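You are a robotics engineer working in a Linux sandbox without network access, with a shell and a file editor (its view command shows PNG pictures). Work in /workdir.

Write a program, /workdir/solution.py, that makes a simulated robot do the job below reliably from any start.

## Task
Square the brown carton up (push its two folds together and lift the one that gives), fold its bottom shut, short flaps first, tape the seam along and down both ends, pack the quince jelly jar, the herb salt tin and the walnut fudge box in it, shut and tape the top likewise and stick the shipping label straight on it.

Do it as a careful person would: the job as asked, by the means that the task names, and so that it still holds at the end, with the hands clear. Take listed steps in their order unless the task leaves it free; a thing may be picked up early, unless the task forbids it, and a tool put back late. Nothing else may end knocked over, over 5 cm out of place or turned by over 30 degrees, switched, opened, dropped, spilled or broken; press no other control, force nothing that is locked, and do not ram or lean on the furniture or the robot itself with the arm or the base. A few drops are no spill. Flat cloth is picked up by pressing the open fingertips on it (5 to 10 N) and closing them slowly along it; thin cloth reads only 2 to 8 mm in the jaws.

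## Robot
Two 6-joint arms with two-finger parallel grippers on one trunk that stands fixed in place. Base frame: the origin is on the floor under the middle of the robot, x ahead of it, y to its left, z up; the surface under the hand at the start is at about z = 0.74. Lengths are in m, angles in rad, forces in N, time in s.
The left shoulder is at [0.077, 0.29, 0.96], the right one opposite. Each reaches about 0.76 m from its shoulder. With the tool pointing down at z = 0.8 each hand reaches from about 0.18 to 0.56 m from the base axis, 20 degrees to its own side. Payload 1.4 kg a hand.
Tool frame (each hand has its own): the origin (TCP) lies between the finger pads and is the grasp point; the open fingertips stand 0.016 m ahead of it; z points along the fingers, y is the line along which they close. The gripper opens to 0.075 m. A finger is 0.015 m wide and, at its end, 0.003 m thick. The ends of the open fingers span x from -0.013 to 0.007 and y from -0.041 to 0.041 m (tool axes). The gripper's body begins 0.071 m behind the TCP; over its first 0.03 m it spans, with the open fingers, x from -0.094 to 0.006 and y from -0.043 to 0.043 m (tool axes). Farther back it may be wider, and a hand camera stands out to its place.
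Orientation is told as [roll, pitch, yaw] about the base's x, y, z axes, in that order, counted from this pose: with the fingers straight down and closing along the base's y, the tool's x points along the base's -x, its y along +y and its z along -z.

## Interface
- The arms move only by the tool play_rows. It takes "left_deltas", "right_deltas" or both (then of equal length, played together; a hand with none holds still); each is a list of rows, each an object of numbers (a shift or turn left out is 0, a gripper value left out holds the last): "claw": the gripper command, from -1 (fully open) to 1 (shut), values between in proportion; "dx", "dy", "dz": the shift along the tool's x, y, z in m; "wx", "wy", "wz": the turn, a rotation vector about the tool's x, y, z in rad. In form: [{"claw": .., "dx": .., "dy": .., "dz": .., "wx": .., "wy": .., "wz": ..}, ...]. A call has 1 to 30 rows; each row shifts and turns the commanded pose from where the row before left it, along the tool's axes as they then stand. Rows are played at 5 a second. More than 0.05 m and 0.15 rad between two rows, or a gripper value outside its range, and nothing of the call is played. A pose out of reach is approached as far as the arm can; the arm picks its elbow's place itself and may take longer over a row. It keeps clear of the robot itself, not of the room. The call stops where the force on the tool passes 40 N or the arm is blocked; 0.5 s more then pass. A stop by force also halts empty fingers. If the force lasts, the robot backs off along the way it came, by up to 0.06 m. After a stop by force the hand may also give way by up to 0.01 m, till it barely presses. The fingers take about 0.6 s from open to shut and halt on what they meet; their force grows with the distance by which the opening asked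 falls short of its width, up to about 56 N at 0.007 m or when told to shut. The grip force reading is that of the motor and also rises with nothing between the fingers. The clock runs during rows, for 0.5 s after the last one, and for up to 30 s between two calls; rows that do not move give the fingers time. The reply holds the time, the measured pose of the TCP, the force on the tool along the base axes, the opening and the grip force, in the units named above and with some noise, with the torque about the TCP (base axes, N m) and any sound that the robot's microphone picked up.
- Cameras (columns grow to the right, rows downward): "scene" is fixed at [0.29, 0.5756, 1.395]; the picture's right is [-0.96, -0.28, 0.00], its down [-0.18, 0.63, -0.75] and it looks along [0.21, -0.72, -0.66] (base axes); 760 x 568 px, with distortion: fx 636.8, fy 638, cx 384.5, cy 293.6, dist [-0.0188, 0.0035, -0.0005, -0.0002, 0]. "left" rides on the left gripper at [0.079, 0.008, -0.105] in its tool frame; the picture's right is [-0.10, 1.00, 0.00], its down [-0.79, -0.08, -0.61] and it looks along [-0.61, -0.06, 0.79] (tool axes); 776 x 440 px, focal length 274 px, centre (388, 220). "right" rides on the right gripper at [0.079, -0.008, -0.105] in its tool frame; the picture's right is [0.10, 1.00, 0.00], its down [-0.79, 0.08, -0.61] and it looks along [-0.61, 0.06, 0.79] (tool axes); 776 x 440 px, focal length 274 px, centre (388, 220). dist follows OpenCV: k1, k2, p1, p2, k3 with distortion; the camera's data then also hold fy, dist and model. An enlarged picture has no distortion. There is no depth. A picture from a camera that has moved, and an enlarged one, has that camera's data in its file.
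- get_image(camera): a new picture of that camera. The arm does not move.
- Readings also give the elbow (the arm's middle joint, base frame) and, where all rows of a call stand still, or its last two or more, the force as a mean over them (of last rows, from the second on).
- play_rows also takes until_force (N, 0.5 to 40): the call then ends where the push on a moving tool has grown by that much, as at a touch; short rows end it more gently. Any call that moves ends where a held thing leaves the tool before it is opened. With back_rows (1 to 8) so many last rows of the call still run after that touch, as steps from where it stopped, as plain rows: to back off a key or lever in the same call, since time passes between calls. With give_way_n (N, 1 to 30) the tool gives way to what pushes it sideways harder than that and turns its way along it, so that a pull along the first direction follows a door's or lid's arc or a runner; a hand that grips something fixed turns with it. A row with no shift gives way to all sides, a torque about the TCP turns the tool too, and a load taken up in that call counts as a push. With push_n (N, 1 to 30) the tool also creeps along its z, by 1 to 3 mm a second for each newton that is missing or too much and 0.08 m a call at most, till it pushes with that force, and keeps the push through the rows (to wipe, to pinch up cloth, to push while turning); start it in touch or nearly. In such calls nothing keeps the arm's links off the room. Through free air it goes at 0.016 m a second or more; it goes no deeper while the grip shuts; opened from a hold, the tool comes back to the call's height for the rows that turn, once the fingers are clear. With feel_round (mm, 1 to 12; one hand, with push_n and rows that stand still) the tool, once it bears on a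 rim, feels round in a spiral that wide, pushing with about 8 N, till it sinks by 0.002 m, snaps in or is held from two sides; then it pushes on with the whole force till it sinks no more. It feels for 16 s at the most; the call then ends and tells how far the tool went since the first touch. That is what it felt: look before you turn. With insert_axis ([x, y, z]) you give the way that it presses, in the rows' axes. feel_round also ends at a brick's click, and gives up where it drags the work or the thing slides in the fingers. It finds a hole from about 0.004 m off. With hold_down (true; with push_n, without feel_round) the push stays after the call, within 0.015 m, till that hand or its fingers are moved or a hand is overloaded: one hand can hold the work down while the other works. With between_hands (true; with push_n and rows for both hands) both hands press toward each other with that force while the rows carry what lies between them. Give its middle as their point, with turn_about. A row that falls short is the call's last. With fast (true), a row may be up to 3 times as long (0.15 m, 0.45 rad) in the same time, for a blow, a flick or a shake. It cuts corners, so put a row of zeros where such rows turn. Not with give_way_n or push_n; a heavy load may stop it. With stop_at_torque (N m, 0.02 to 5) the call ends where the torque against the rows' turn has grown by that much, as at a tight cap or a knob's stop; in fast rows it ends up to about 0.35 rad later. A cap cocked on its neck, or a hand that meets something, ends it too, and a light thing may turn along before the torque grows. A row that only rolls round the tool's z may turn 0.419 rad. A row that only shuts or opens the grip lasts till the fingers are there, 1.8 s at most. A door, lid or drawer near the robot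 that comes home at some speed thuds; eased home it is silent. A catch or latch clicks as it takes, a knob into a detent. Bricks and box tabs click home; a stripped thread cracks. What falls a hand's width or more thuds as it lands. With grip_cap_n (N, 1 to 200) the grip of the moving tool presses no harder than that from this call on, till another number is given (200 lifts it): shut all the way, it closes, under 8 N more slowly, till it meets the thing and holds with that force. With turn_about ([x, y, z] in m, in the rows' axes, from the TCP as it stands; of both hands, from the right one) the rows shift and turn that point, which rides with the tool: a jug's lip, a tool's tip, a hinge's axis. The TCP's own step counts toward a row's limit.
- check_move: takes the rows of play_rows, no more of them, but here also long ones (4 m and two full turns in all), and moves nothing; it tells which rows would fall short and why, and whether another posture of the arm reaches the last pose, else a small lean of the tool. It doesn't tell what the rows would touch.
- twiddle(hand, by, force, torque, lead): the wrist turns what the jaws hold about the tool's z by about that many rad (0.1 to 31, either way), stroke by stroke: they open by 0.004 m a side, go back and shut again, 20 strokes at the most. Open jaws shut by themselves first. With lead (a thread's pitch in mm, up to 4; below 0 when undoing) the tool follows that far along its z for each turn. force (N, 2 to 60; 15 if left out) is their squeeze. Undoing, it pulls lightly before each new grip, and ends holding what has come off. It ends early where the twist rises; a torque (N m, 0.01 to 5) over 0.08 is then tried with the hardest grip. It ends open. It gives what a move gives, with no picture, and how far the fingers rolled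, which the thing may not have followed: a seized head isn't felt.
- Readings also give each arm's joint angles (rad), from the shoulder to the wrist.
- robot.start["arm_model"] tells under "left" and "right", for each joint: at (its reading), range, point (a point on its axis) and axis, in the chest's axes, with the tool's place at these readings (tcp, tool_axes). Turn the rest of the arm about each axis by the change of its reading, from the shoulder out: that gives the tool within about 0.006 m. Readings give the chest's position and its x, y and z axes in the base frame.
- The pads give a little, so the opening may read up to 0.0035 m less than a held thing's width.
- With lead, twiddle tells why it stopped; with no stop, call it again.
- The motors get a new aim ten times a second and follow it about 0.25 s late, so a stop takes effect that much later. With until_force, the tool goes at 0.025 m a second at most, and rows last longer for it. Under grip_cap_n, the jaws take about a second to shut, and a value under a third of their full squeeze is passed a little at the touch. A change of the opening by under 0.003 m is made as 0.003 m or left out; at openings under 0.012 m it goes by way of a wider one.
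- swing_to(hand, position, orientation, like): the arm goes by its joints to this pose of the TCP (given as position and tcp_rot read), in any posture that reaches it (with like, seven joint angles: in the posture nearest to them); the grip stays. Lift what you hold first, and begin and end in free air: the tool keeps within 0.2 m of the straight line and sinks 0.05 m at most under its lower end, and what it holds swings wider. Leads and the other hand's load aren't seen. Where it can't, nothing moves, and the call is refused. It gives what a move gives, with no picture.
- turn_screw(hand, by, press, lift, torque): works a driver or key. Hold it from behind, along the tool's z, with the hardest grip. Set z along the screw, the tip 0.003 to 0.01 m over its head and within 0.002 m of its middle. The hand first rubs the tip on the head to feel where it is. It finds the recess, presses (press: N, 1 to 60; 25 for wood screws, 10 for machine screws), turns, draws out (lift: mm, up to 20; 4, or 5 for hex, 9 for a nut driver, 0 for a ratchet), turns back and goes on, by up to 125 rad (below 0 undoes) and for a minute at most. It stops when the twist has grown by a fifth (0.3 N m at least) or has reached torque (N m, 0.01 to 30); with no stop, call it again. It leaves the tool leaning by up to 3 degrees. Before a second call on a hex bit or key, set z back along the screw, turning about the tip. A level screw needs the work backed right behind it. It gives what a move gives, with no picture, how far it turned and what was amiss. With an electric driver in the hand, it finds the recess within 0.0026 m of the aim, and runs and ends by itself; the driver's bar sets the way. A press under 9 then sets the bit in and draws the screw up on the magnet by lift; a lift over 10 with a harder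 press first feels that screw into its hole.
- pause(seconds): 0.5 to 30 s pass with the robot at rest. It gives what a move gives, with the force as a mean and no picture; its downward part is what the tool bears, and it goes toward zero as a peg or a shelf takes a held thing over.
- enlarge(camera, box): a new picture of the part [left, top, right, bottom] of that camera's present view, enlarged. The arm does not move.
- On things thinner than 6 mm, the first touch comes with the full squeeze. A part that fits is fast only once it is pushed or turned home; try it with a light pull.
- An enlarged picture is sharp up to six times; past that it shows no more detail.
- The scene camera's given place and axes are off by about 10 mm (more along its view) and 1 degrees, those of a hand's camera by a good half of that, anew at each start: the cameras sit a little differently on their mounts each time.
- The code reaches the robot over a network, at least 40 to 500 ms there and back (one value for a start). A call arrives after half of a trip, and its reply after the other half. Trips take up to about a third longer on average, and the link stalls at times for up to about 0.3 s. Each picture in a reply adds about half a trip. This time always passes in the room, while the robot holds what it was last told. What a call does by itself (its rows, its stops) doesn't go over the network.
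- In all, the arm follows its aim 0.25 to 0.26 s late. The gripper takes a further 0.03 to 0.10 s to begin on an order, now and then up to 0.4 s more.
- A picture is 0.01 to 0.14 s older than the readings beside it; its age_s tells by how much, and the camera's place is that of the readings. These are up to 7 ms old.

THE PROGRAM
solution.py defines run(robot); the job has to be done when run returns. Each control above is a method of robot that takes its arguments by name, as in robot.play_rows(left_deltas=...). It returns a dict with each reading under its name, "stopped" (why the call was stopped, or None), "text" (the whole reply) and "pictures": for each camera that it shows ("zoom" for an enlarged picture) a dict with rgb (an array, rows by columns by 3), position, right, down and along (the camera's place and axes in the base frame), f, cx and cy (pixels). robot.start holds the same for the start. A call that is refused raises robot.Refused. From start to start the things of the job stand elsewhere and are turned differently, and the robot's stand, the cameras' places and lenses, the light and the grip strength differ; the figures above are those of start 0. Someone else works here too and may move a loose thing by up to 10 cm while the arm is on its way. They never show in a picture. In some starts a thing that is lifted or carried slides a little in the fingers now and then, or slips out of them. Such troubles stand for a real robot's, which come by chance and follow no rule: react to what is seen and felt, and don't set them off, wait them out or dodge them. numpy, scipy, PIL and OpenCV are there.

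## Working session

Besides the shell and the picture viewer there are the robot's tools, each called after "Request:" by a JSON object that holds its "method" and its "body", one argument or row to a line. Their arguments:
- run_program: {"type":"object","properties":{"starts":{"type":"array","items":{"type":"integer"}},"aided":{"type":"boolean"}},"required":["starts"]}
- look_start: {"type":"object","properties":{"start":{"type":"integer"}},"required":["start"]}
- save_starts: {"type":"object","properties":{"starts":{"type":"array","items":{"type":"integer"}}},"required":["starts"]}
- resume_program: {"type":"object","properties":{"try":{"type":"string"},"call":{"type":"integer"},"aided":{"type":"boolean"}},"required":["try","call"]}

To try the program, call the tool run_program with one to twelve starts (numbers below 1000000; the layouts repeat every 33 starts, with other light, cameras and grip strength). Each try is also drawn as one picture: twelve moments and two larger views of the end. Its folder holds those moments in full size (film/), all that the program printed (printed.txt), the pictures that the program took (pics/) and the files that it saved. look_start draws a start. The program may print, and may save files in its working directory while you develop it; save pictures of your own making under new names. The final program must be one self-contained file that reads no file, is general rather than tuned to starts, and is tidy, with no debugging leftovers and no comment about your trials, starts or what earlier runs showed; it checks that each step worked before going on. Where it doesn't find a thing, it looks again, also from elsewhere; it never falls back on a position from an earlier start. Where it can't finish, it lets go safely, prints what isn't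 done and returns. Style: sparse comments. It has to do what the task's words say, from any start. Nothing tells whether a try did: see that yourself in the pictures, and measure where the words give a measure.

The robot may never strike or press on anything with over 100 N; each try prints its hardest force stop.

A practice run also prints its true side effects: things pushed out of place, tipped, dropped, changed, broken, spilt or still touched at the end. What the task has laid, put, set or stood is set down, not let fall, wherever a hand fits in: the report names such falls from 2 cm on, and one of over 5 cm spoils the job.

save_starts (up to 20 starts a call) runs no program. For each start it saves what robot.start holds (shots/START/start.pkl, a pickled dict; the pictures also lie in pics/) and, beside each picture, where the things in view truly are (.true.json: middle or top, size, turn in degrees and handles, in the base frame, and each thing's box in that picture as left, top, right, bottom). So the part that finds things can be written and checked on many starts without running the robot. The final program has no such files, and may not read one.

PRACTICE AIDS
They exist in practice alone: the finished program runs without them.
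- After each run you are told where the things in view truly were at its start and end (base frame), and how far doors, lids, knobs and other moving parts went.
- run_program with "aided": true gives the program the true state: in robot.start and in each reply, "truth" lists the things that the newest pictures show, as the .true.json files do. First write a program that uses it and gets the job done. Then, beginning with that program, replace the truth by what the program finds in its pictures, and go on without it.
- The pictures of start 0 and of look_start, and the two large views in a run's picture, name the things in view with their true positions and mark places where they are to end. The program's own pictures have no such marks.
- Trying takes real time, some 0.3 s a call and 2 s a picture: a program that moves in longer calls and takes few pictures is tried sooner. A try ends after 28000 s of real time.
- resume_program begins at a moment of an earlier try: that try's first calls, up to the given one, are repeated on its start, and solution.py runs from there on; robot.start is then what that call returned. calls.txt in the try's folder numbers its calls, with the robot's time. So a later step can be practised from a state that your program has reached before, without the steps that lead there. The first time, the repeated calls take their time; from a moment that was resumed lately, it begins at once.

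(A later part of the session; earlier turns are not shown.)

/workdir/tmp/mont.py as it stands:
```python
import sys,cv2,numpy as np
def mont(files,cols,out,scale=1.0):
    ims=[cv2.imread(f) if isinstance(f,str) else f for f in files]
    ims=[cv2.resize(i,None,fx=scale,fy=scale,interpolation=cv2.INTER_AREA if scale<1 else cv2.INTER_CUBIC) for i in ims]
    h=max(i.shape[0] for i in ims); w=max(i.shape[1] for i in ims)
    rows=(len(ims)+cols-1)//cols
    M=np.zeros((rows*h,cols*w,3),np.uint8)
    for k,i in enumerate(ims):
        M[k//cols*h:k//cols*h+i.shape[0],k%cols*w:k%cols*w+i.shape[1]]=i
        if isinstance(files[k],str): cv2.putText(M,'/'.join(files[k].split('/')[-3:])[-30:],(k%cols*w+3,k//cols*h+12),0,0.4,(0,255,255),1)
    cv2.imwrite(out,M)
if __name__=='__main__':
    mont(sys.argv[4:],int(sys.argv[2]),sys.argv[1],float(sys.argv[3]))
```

```bash
cd /workdir && ls -d runs/09[0-9]_* runs/10[01]_* runs/08[3-9]_* | wc -l; for d in runs/08[3-9]_* runs/09[0-9]_* runs/10[01]_*; do f=$d/log.txt; [ -f $f ] || continue; if grep -q -E "thud|slipped out" $f; then echo "== $d"; grep -B2 -E "thud|HITCH a thing slipped" $f | grep -v "(HITCH" | cut -c1-170 | head -8; fi; done
```

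```text
140
== runs/089_start112
Starting afresh, since the arm was stopped (stopped in row 4 (right hand): the held thing left the tool; the commanded pose is now the measured one).
[467 816s] persist [ 482 -204  795] yaw=133 up=-1.00 wall=92.7  | err=[ 1.3  0.2 -0.3] rot=[-0.   0.   0.5] wall-0.7 lb+15 sl:0.62/2.8 
[468 818s] HITCH a thing slipped out of the fingers
== runs/097_start179
Starting afresh, since the arm was stopped (stopped in row 1 (left hand): the held thing left the tool; the commanded pose is now the measured one).
[348 507s] persist [ 481 -201  795] yaw=132 up=-1.00 wall=92.3  | err=[ 3.6  1.4 -0.2] rot=[-0.  -0.   0.6] wall-0.0  slr:0.75/1.9 
[349 508s] HITCH a thing slipped out of the fingers
== runs/097_start181
[290 481s] (cut) [ 439 -173  866] yaw=134 up=-1.00 wall=88.1 bb=90 fb=90 lb=90 rb=90 l:[ 62 -58   5] e=[3 3 5] r:[145  -2 -46] e=[0 0 0]
[293 484s] (lifted) [ 434 -162  886] yaw=135 up=-0.98 wall=88.1 bb=90 fb=90 lb=90 rb=90 l:[ 63 -59  -1] e=[2 0 1] r:[128   1 -94] e=[0 0 1]
  TEXT 294 heard: thud
== runs/098_start169
[267 446s] hold_shut [ 432 -178  866] yaw=135 up=-1.00 wall=88.8 bb=90 fb=90 lb=90 rb=90 | err=[ 0.7 -0.3  0.1] rot=[-0.   0.  -0.5] wall-0.4  slr:0.79/2.0 
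[269 453s] pick_up gun at [ 354 -704] moved [-13  -1] err [-1.  -3.4] 0.7 tilt 0 1
  TEXT 276 heard: thud / stopped in row 30 (right hand): the held thing left the tool; the commanded pose is now the measured one
== runs/101_start230
   231 [-135.  -48.   84.    0.    0.] at [-132    1  -47] w 21.3 F [-6. -3. -4.] 
   232 [-120.5  -48.    84.     1.5    0. ] at [-124    1  -48] w 21.3 F [-7. -2. -3.] 
  TEXT 233 heard: thud / stopped in row 5 (right hand): the held thing left the tool; the commanded pose is now the measured one
```

```bash
cd /workdir && ls runs/101_start230/film; python tmp/pics.py 101_start230 229 246 2>&1 | tail -3; cat tmp/pics.py
```

```text
00_0s.png
01_44s.png
02_70s.png
03_145s.png
04_178s.png
05_193s.png
06_235s.png
07_287s.png
08_331s.png
09_437s.png
10_484s.png
11_526s.png
234@412:261_scene 244@433:271_right
import sys,glob,os
L=[l.split() for l in open(f'/workdir/runs/{sys.argv[1]}/calls.txt') if l[0].isdigit()]
P=sorted(glob.glob(f'/workdir/runs/{sys.argv[1]}/pics/*.png')); C=[l for l in L if l[3] in('enlarge','get_image')]
print(' '.join(f"{c[0]}@{float(c[1]):.0f}:{os.path.basename(p)[:-4]}" for c,p in zip(C,P[-len(C):]) if int(sys.argv[2])<int(c[0])<int(sys.argv[3])))
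```

```bash
cd /workdir && python tmp/mont.py tmp/m.png 2 0.9 runs/101_start230/pics/261_scene.png runs/101_start230/pics/271_right.png runs/101_start230/pics/274_zoom.png runs/101_start230/pics/279_right.png; for d in runs/08[3-9]_* runs/09[0-9]_* runs/10[01]_*; do f=$d/log.txt; [ -f $f ] || continue; grep -H -B1 -E "HITCH the arm was stopped.*held thing left" $f | grep -v "(HITCH" | grep -v HITCH | cut -c1-150; done | head -50
```

```text
runs/083_start38/log.txt-  TEXT 192 stopped in row 16 (left hand): the held thing left the tool; the commanded pose is now the measured one
--
runs/083_start38/log.txt-  TEXT 219 stopped in row 4 (left hand): the held thing left the tool; the commanded pose is now the measured one
--
runs/083_start38/log.txt-  TEXT 243 stopped in row 4 (left hand): the held thing left the tool; the commanded pose is now the measured one
runs/085_start35/log.txt-  TEXT 533 stopped in row 7 (right hand): the held thing left the tool; the commanded pose is now the measured one
--
runs/085_start35/log.txt-  TEXT 599 stopped in row 4 (right hand): the held thing left the tool; the commanded pose is now the measured one
runs/085_start40/log.txt-  TEXT 528 stopped in row 7 (right hand): the held thing left the tool; the commanded pose is now the measured one
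runs/085_start50/log.txt-  TEXT 426 stopped in row 7 (right hand): the held thing left the tool; the commanded pose is now the measured one
runs/086_start45/log.txt-  TEXT 51 stopped in row 1 (right hand): the held thing left the tool; the commanded pose is now the measured one
runs/087_start53/log.txt-  TEXT 517 stopped in row 1 (left hand): the held thing left the tool; the commanded pose is now the measured one
runs/087_start61/log.txt-  TEXT 370 stopped in row 4 (right hand): the held thing left the tool; the commanded pose is now the measured one
runs/087_start62/log.txt-  TEXT 332 stopped in row 1 (right hand): the held thing left the tool; the commanded pose is now the measured one
--
runs/087_start62/log.txt-  TEXT 355 stopped in row 6 (right hand): the held thing left the tool; the commanded pose is now the measured one
runs/089_start101/log.txt-  TEXT 468 stopped in row 2 (right hand): the held thing left the tool; the commanded pose is now the measured one
runs/089_start112/log.txt-  TEXT 235 stopped in row 4 (right hand): the held thing left the tool; the commanded pose is now the measured one
--
runs/089_start112/log.txt-  TEXT 265 stopped in row 4 (right hand): the held thing left the tool; the commanded pose is now the measured one
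--
runs/089_start112/log.txt-  TEXT 460 stopped in row 4 (right hand): the held thing left the tool; the commanded pose is now the measured one
runs/097_start167/log.txt-  TEXT 226 stopped in row 4 (right hand): the held thing left the tool; the commanded pose is now the measured one
--
runs/097_start167/log.txt-  TEXT 630 stopped in row 4 (right hand): the held thing left the tool; the commanded pose is now the measured one
runs/097_start169/log.txt-  TEXT 52 stopped in row 7 (right hand): the held thing left the tool; the commanded pose is now the measured one
runs/097_start179/log.txt-  TEXT 340 stopped in row 1 (left hand): the held thing left the tool; the commanded pose is now the measured one
runs/097_start183/log.txt-  TEXT 71 stopped in row 4 (left hand): the held thing left the tool; the commanded pose is now the measured one
runs/098_start169/log.txt-  TEXT 276 heard: thud / stopped in row 30 (right hand): the held thing left the tool; the commanded pose is now the measure
runs/098_start201/log.txt-  TEXT 354 stopped in row 5 (left hand): the held thing left the tool; the commanded pose is now the measured one
runs/098_start204/log.txt-  TEXT 416 stopped in row 3 (left hand): the held thing left the tool; the commanded pose is now the measured one
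runs/099_start221/log.txt-  TEXT 255 stopped in row 9 (right hand): the held thing left the tool; the commanded pose is now the measured one
runs/099_start223/log.txt-  TEXT 65 stopped in row 4 (left hand): the held thing left the tool; the commanded pose is now the measured one
runs/099_start226/log.txt-  TEXT 540 stopped in row 5 (right hand): the held thing left the tool; the commanded pose is now the measured one
runs/101_start223/log.txt-  TEXT 383 stopped in row 4 (right hand): the held thing left the tool; the commanded pose is now the measured one
runs/101_start229/log.txt-  TEXT 380 stopped in row 6 (left hand): the held thing left the tool; the commanded pose is now the measured one
runs/101_start230/log.txt-  TEXT 233 heard: thud / stopped in row 5 (right hand): the held thing left the tool; the commanded pose is now the measured
```

View /workdir/tmp/m.png

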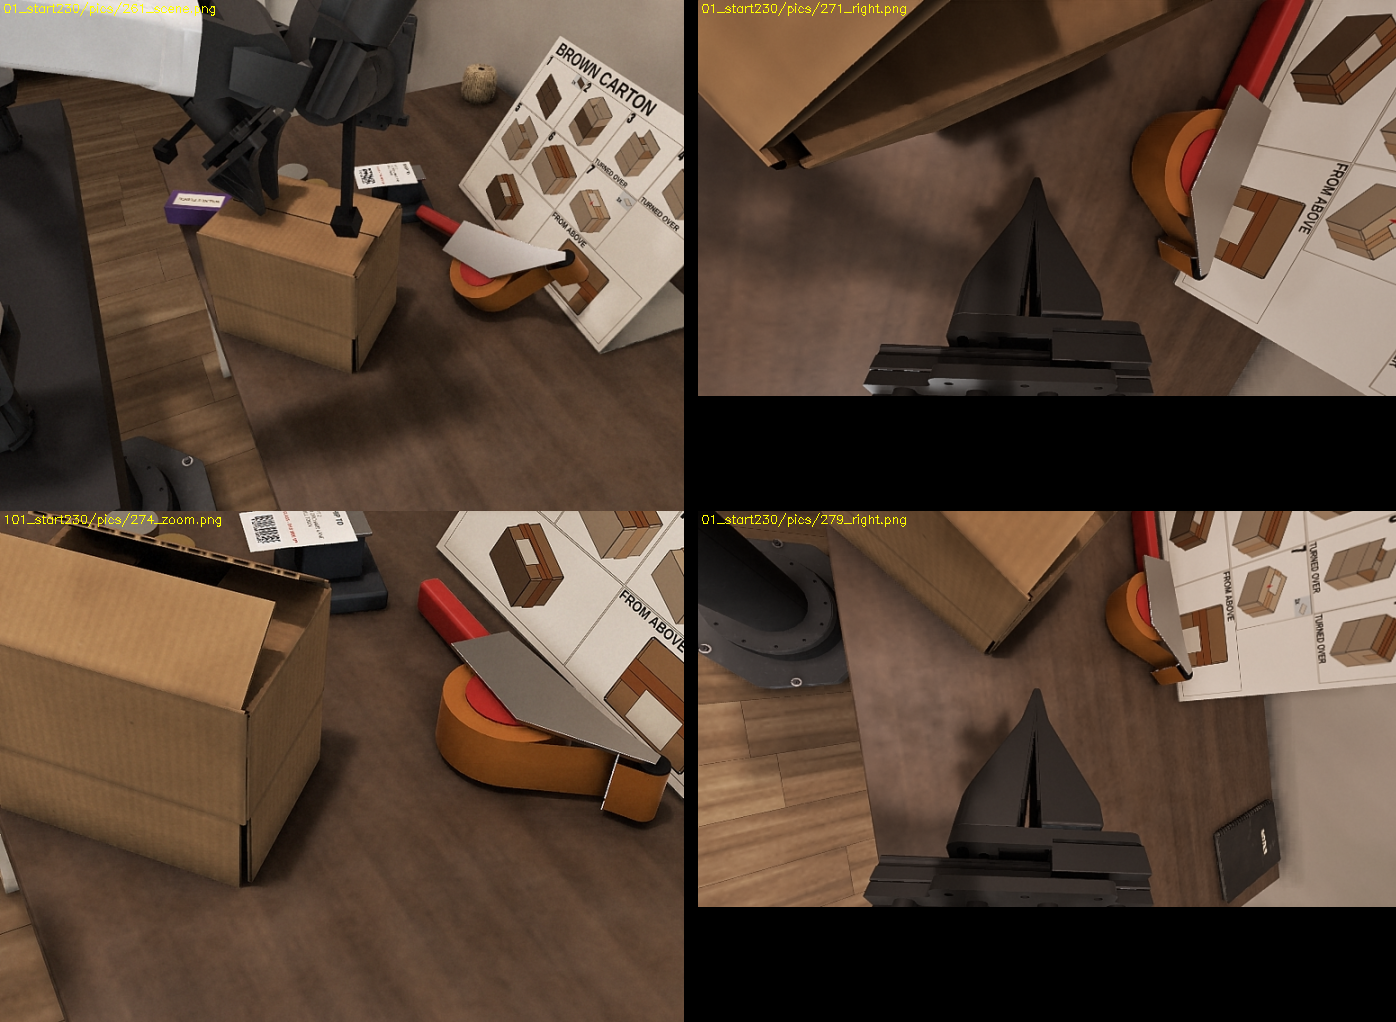

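```bash
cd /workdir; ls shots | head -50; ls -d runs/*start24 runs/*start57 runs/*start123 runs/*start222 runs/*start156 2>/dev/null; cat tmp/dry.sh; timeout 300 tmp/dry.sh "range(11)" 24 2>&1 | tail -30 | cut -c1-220
```

```text
0
1
10
11
12
13
14
15
16
17
18
19
2
20
21
22
23
24
25
26
27
28
29
3
30
31
32
4
5
6
7
8
9
runs/074_start24
#!/bin/bash
# dry.sh "range(11)" [layouts...]
cd /workdir; export SKIP="low l square,low r fold,low l bend,gun[ 360 -660]30,low r take the gun"; SEED=${SEED:-1} timeout 560 python tmp/dall.py "$@" 2>&1 | cut -c1-220
24 (2s,84s): off [-5  1] [-7  0]; CLOSE reach_gun 43 {'r:gun handle': -8}; [30 84s] HITCH the tape gun lies out of reach; EXC ^^^^^^^^^^^^; File "/workdir/src/m_job.py", line 172, in persist; rig.debug('HITCH ' + reason)
```

```bash
cd /workdir && cat src/d_things.py && sed -n 1,200p src/h_carton.py
```

```text
# ---------------------------------------------------------------- the things

LONG, SHORT, CARD, FLAP = 0.21, 0.145, 0.0035, 0.0735
CREASE = {'front': 0.053, 'right': 0.049, 'back': 0.053, 'left': 0.049}
ENDS = {'bottom': -1, 'top': 1}
LID = 0.053 + CARD / 2
FRONT, BACK = ('front', 'bottom'), ('back', 'bottom')
SHORTS = (('right', 'bottom'), ('left', 'bottom'))


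class Carton:
    """Frame: middle of the front wall's outside; x to the right wall, y to the top, z to the back wall."""

    def __init__(self, frame, angle, flaps=None):
        self.frame, self.angle, self.flaps = frame, angle, dict(flaps or {})

    def but(self, frame=None, angle=None, flaps=None):
        return Carton(self.frame if frame is None else frame, self.angle if angle is None else angle,
                      {**self.flaps, **(flaps or {})})

    def wall(self, name):
        """Frame on the inside of a wall, at the fold where it begins (x along it, z inward), and its length."""
        turn, x, up, length = {'front': (0, -1, 0, LONG), 'right': (self.angle, 1, 0, SHORT),
                               'back': (np.pi, 1, 1, LONG), 'left': (np.pi + self.angle, -1, 1, SHORT)}[name]
        fold = np.array([x * LONG / 2, 0, CARD]) + up * SHORT * ry(-self.angle)[:, 0]
        return self.frame @ pose(ry(-turn), fold), length

    def flap(self, name, end, angle=None):
        """Frame in the middle of a flap's crease: y toward its free edge, z to its inner side."""
        W, length = self.wall(name)
        angle = self.flaps.get((name, end), 0) if angle is None else angle
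        return W @ pose(rz(np.pi * (end == 'bottom')) @ rx(angle), [length / 2, ENDS[end] * CREASE[name], -CARD / 2])

    def panels(self):
        """Name, frame and two opposite corners of each piece of card."""
        for name, half in CREASE.items():
            W, length = self.wall(name)
            yield name, W, [0, -half, -CARD], [length, half, 0]
            for end in ENDS:
                yield (name, end), self.flap(name, end), [CARD - length / 2, 0, -CARD / 2], \
                    [length / 2 - CARD, FLAP, CARD / 2]

    def solids(self, without=()):
        return {str(name): box(T, lo, hi) for name, T, lo, hi in self.panels() if name not in without}

    def points(self):
        return np.vstack([apply(T, shell(lo, [*hi[:2], lo[2]], 0.035)) for _, T, lo, hi in self.panels()])

    def resting(self):
        return self.but(raised(self.frame, TABLE - self.points()[:, 2].min()))

    def upright(self):
        """Whether it stands on a shut end."""
        return self.flaps.get(('front', 'top')) == np.pi / 2

    def middle(self):
        return apply(self.frame, EZ * CARD + SHORT / 2 * ry(-self.angle)[:, 0])

    def lid(self):
        """Frame on the shut 'bottom': x along the seam to the right wall, y to the back wall, z outward."""
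        return pose(self.frame[:3, :3] @ rx(np.pi / 2), self.middle() - self.frame[:3, 1] * LID)

    def folded(self, front, back, short=None):
        """The same carton with its 'bottom' flaps folded by so many degrees."""
        shorts = {} if short is None else dict.fromkeys(SHORTS, rad(short))
        return self.but(flaps={FRONT: rad(front), BACK: rad(back), **shorts})


def standing(x, y, yaw, angle=np.pi / 2, upright=False):
    """The carton on end. Its upper end is called 'bottom'; the lower one is shut once it is turned for packing."""
    c = Carton(pose(rz(yaw) @ rx(-np.pi / 2)), angle, {(name, 'top'): upright * np.pi / 2 for name in CREASE})
    return c.but(shift([x, y, TABLE + (LID if upright else CREASE['front'] + FLAP)] - c.middle()) @ c.frame)


GOODS = {'box': (.11, .05, .036), 'jar': (.054, .054, .075), 'tin': (.052, .052, .06)}
LYING = {f'lying {name}': pose(ry(np.pi / 2), [-GOODS[name][2] / 2, 0, GOODS[name][0] / 2]) for name in ('jar', 'tin')}
ROLLER = np.array([.1415, -.0505, .029])
LABEL, LABEL_HEIGHT = np.array([0.1, 0.064]), 0.075


def lies(T):
    return T[2, 2] < 0.5


def solids_of(name, T):
    """The solids of a loose thing that stands at T; those of the label are its stand's."""
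    if name == 'gun':
        return {'roll': cylinder(T @ shift([.037, .0075, 0]), .0545, 0, .058),
                'roller': cylinder(T @ shift(ROLLER * [1, 1, 0]), .012, 0, .056),
                'blade': box(T, [.09, -.045, 0], [.135, -.022, .056]),
                'handle': box(T, [-.1535, -.028, .014], [-.03, -.006, .044])}
    if name == 'label':
        return {'post': box(T, [-.004, -.024, 0], [.07, .024, .074]),
                'plate': box(T, [-.022, -.021, .068], [.065, .021, .074]),
                'foot': box(T, [-.0225, -.045, 0], [.0825, .045, .017])}
    x, y, z = GOODS[name]
    return {'': box(T, [-x / 2, -y / 2, 0], [x / 2, y / 2, z]) if name == 'box' else cylinder(T, x / 2, 0, z)}


def points_of(name):
    if name == 'gun':
        return np.vstack([rings([.037, .0075], .0545, (0, .029, .058), 16), rings(ROLLER, .012, (0, .029, .056), 8),
                          shell([-.1535, -.028, .014], [-.03, -.006, .044], .025)])
    x, y, z = GOODS[name]
    return shell([-x / 2, -y / 2, 0], [x / 2, y / 2, z], .02) if name == 'box' else rings([0, 0], x / 2, (0, z / 2, z))
# ---------------------------------------------------------------- squaring up and moving the carton

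SPOT = {False: (0.439, -0.176, rad(135)), True: (0.485, -0.203, rad(133))}
SQUARED, TURNED = (0.42, -0.156, rad(124)), (0.425, -0.18, rad(112))
PAD = np.array([.003, -OPEN / 2, .011])
EDGE = EY * (CREASE['front'] + FLAP)
SPLAY = rad(-18)


def beyond_tips(width):
    points = hand_points(width)
    return points[points[:, 2] < -0.012]


def touch_options(point, R, *turns):
    options, cost = variants(R, *turns)
    return pose(options, -options @ point), cost


def on_fold(angle, out=0.0, up=0.0):
    """Where a pad lies on the right wall, next to the fold that gives, in the carton's frame."""
    lean = rad(np.interp(angle, [50, 100], [40, 22]))
    W = Carton(np.eye(4), rad(angle)).wall('right')[0]
    point = apply(W, [np.interp(angle, [15, 50], [.1415, .1285]), -.072, -CARD]) + [out, 0, up]
    return pose(axes([-np.sin(lean), 0, -np.cos(lean)], -EY), point)


def on_strip(y, z):
    return shift([.022, y, z])


@cache
def pin_options():
    """Ways to pin the lower flap with which the upper flaps swing past the hand, and their costs."""
    pins, cost = touch_options(TIP, axes([.4, .7, -1], -EX), (EX, 4), ([0, .85, .53], 18), (EZ, 12))
    P = apply(shift([.025, -.124, .005]) @ pins, beyond_tips(0))
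    flaps = [Carton(np.eye(4), rad(angle)).solids()[str(flap)]
             for angle in range(20, 104, 2) for flap in (BACK, SHORTS[1])]
    free = np.min([distance(flap, P) for flap in flaps], (0, 2)) > 0.0035
    return pins[free], cost[free]


def plan_opening(rig, C):
    """How the left hand pins the lower flap and the right one lifts the fold, and the merit of that."""
    solids, (pins, cost) = rig.solids(without=rig.movable), pin_options()
    strip, push = C @ on_strip(-.117, .004), C[:3, :3] @ [0, 2, -8]
    stages = [(strip, solids, push), (C @ on_strip(-.145, .03), solids)]
    k, merit = rig['left'].best_of(pins, stages, beyond_tips(0), cost)
    if merit < 0.1:
        return None, None, merit
    solids.update(rig['left'].solids(strip @ pins[k], 0, push))
    pads, cost = touch_options(PAD, np.eye(3), (EY, 55), (EZ, 14), (EX, 7))
    stages = [(C @ on_fold(*p), solids) for p in ((2, .01, .035), (2, .014), (18,), (50,), (48, .02, .04), (103,))]
    j, other = rig['right'].best_of(pads, stages, beyond_tips(OPEN), cost)
    return pins[k], pads[j], min(merit, other)


def plan_slide(rig, C, D):
    """The two hands' poses against the flat carton's folds, in its frame, and their merit."""
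    holds, merit = {}, 1
    for hand, x in (('left', -.111), ('right', .256)):
        options, cost = touch_options(TIP, axes([-SIDE[hand] * .25, 0, -1], -EY), (EY, 10), (EX, 45), (EZ, 20))
        stages = [(T @ shift([x + SIDE[hand] * .008, 0, up]),
                   rig.solids(None, rig.movable, flat=Carton(T, FLAT).solids()))
                  for T, up in ((C, .04), (C, 0), (D, 0))]
        k, own = rig[hand].best_of(options, stages, beyond_tips(0), cost, 0.015)
        holds[hand], merit = shift([x, 0, .002]) @ options[k], min(merit, own)
    return holds, merit


def flat_goal(rig):
    """The nearest place for the flat carton at which it can be opened and stood up."""
    C = rig.carton.frame
    x, y, turn = grid(np.arange(-2, 5) * .025, np.arange(-4, 2) * .03, rad([-30, -20, -10, 0, 10, 20]))
    costs = np.hypot(np.hypot(x, y), turn * 0.25) * 3
    rim = shell([-.11, -.127, .005], [.255, .127, .005], .03)
    best = (-9, None)
    for k in np.argsort(costs):
        D = shift([x[k], y[k], 0]) @ C @ shift(EX * .07) @ pose(rz(turn[k])) @ shift(-EX * .07)
        worth = 0.6 if costs[k] else 1
        if best[0] >= min(worth - costs[k], 0.35):
            break
        if costs[k] and (rig.on_table(apply(D, [[.022, -.14, 0], [.26, -.072, 0]])).min() < 0.005 or
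                         rig.room(apply(D, rim), rig.movable).min() < 0.02):
            continue
        merit = plan_opening(rig, D)[2]
        if merit > max(0.1, best[0] + costs[k]):
            merit = min(merit, plan_standing(rig, Carton(D, rad(45)))[0], plan_slide(rig, C, D)[1] if costs[k] else 1)
        if merit > 0.1:
            best = max(best, (min(merit, worth) - costs[k], D), key=lambda pair: pair[0])
    need(best[1] is not None, 'the flat carton lies out of reach')
    return best[1]


def slide_flat(rig, D):
    C = rig.carton.frame
    holds, merit = plan_slide(rig, C, D)
    need(merit > 0.1, 'the flat carton cannot be slid')

    def both(T, out=0.0, up=0.0):
        return {hand: T @ shift([SIDE[hand] * out, 0, up]) @ holds[hand] for hand in HANDS}

    def squeeze(T, force, down):
        return {hand: T[:3, :3] @ [-SIDE[hand] * force, 0, -down] for hand in HANDS}

    rig.travel(**both(C, .01, .04), jaws=dict.fromkeys(HANDS, 0))
    C = rig.confirm(0.015).frame
    rig.settle(*HANDS)
    rig.expect(*(Carton(D, angle) for angle in sorted({FLAT, rig.carton.angle})))
    rig.move(**both(C, .01), step=.015, pushes=squeeze(C, 0, 1.5))
    for hand in HANDS:
        holds[hand] = raised(holds[hand], rig[hand].now()[2, 3] - rig[hand].aim[2, 3])
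    rig.move(**both(C), step=.005, pushes=squeeze(C, 3.5, 1.5))
    rig.press(**squeeze(C, 3.5, .7))  # pressed down harder, the fingertips would jam on the table
    rig.debug('squeezed')
    rig.move(**both(D), step=.01, turn=.03, pushes=squeeze(D, 3.5, .7))
    rig.debug('slid')
    rig.move(**both(D, .01), step=.01, pushes=squeeze(D, 0, 0))
    rig.move(**both(D, .01, .05))
    rig.review()


def pin_flap(rig, c, pin):
    """Sets the left fingertips on the strip of the lower flap that the upper one leaves bare."""
    C, ajar = c.frame, c.angle > rad(5)
    y, too_far, lowest = -.1225 if ajar else -.127, 0.0, 0.0035
    for _ in range(8):
        rig.move(left=C @ on_strip(y - .008, .02) @ pin, pushes={'left': 0 * EZ}, step=.015)
        rig.move(left=[C @ on_strip(y - .001, .011) @ pin, C @ on_strip(y, .004) @ pin], step=.005)
        rig.press(left=C[:3, :3] @ [0, 1, -3])
        T = rig['left'].now()
        miss = 0 if ajar else short_of_flap(rig.view('left'), C, apply(T, FINGER_ENDS.mean(0))) - 0.0034
        rig.debug(f'pin {y:.4f} {miss:.4f}')
        height = apply(inv(C) @ T, TIP)[2]
        lowest = min(lowest, height)
        if height > lowest + 0.0055:  # on top of the upper flap
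            too_far, y = y, y - np.clip(-0.7 * miss, 0.002, 0.01)
        elif abs(miss) < 0.002 or (miss < 0.0042 and too_far - y < 0.0026):
            rig.press(left=C[:3, :3] @ [0, 3, -8])
            return
        else:
            y = min(y + np.clip(0.7 * miss, -0.008, 0.008), too_far - 0.002 if miss < 0.0042 else 0)
    raise Failed('the lower flap cannot be pinned')


def open_up(rig):
    """Pins the lower flap, pushes the right fold toward the left one and lifts it till the walls give."""
    c, first = rig.carton, np.degrees(rig.carton.angle)
    pin, pad, merit = plan_opening(rig, c.frame)
    need(merit > 0.1, 'the flat carton lies out of reach')
    rig['right'].point = PAD
    rig.travel(left=c.frame @ on_strip(-.145, .035) @ pin, right=c.frame @ on_fold(first, .01, .035) @ pad,
               jaws={'left': 0, 'right': OPEN})
    C = rig.confirm(0.015).frame
    pin_flap(rig, rig.carton, pin)
    pinned_at = rig['left'].now()

    def fold(places, step, push=(0, 0, 0)):
        rig.move(right=[C @ on_fold(*np.atleast_1d(place)) @ pad for place in places], step=step, turn=.1,
                 pushes={'right': C[:3, :3] @ push})

    rig.expect(*(Carton(C, angle) for angle in (rad(45), FLAT, rad(10), rad(25))))
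    fold([(first, .016, .015)], .01)
    rig.settle('right')
    fold([(first, .014)], .01, (0, 0, -2.5 * (first < 5)))
    fold([(first, .002)], .005, (-3.5, -.7, -2))
    rig.debug('touch')
    angle = first
    for last in [stop for stop in (18, 36, 58, 103) if stop > first + 5]:
        fold(np.arange(angle + 1, last + 1), *((.008, (-4, -.8, 1)) if angle == first else (.02, (-1.5, -.7, 0))))
        rig.debug(f"{last} {gap(rig['left'].now(), pinned_at)[0]:.4f} {gap(rig['right'].now(), rig['right'].aim)[0]:.4f}")
        angle = last
        held = gap(rig['left'].now(), pinned_at)[0] < 0.011 and gap(rig['right'].now(), rig['right'].aim)[0] < 0.024
        if not held:
            break
    rest = 48 if held and angle > 90 else first
    fold([*((t, .004) for t in np.linspace(angle * 0.92, rest, 7)), (rest, .025, .01), (rest, .025, .05)], .025)
    rig.debug('eased')
    rig.press(left=0 * EZ)
    rig.move(left=C @ on_strip(-.155, .04) @ pin)
    rig.debug('unpinned')
    rig['right'].point = TIP
    rig.believe(rig.outcomes[0])
    rig.travel(left=REST['left'])
    rig.review()


def slanted(slant, side):
    """The tool's axes with the jaws astride a flap, coming in over its free edge at a slant."""
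    z = np.c_[np.sin(rad(slant)), -np.cos(rad(slant)), 0 * slant]
    y = side[:, None] * EZ
    return np.stack([np.cross(y, z), y, z], -1)


def pinches(slants, places, depth):
    """Ways to take a flap by its faces, in the flap's frame, with the slant and the place of each."""
    slant, place, side = grid(slants, places, (-1, 1))
    tips = np.c_[place, 0 * place + FLAP - depth, 0 * place]
    holds = pose(slanted(slant, side), tips) @ shift(-TIP)
    card = apply(inv(holds), shell([-.1, 0, 0], [.1, FLAP, 0], .01))
```

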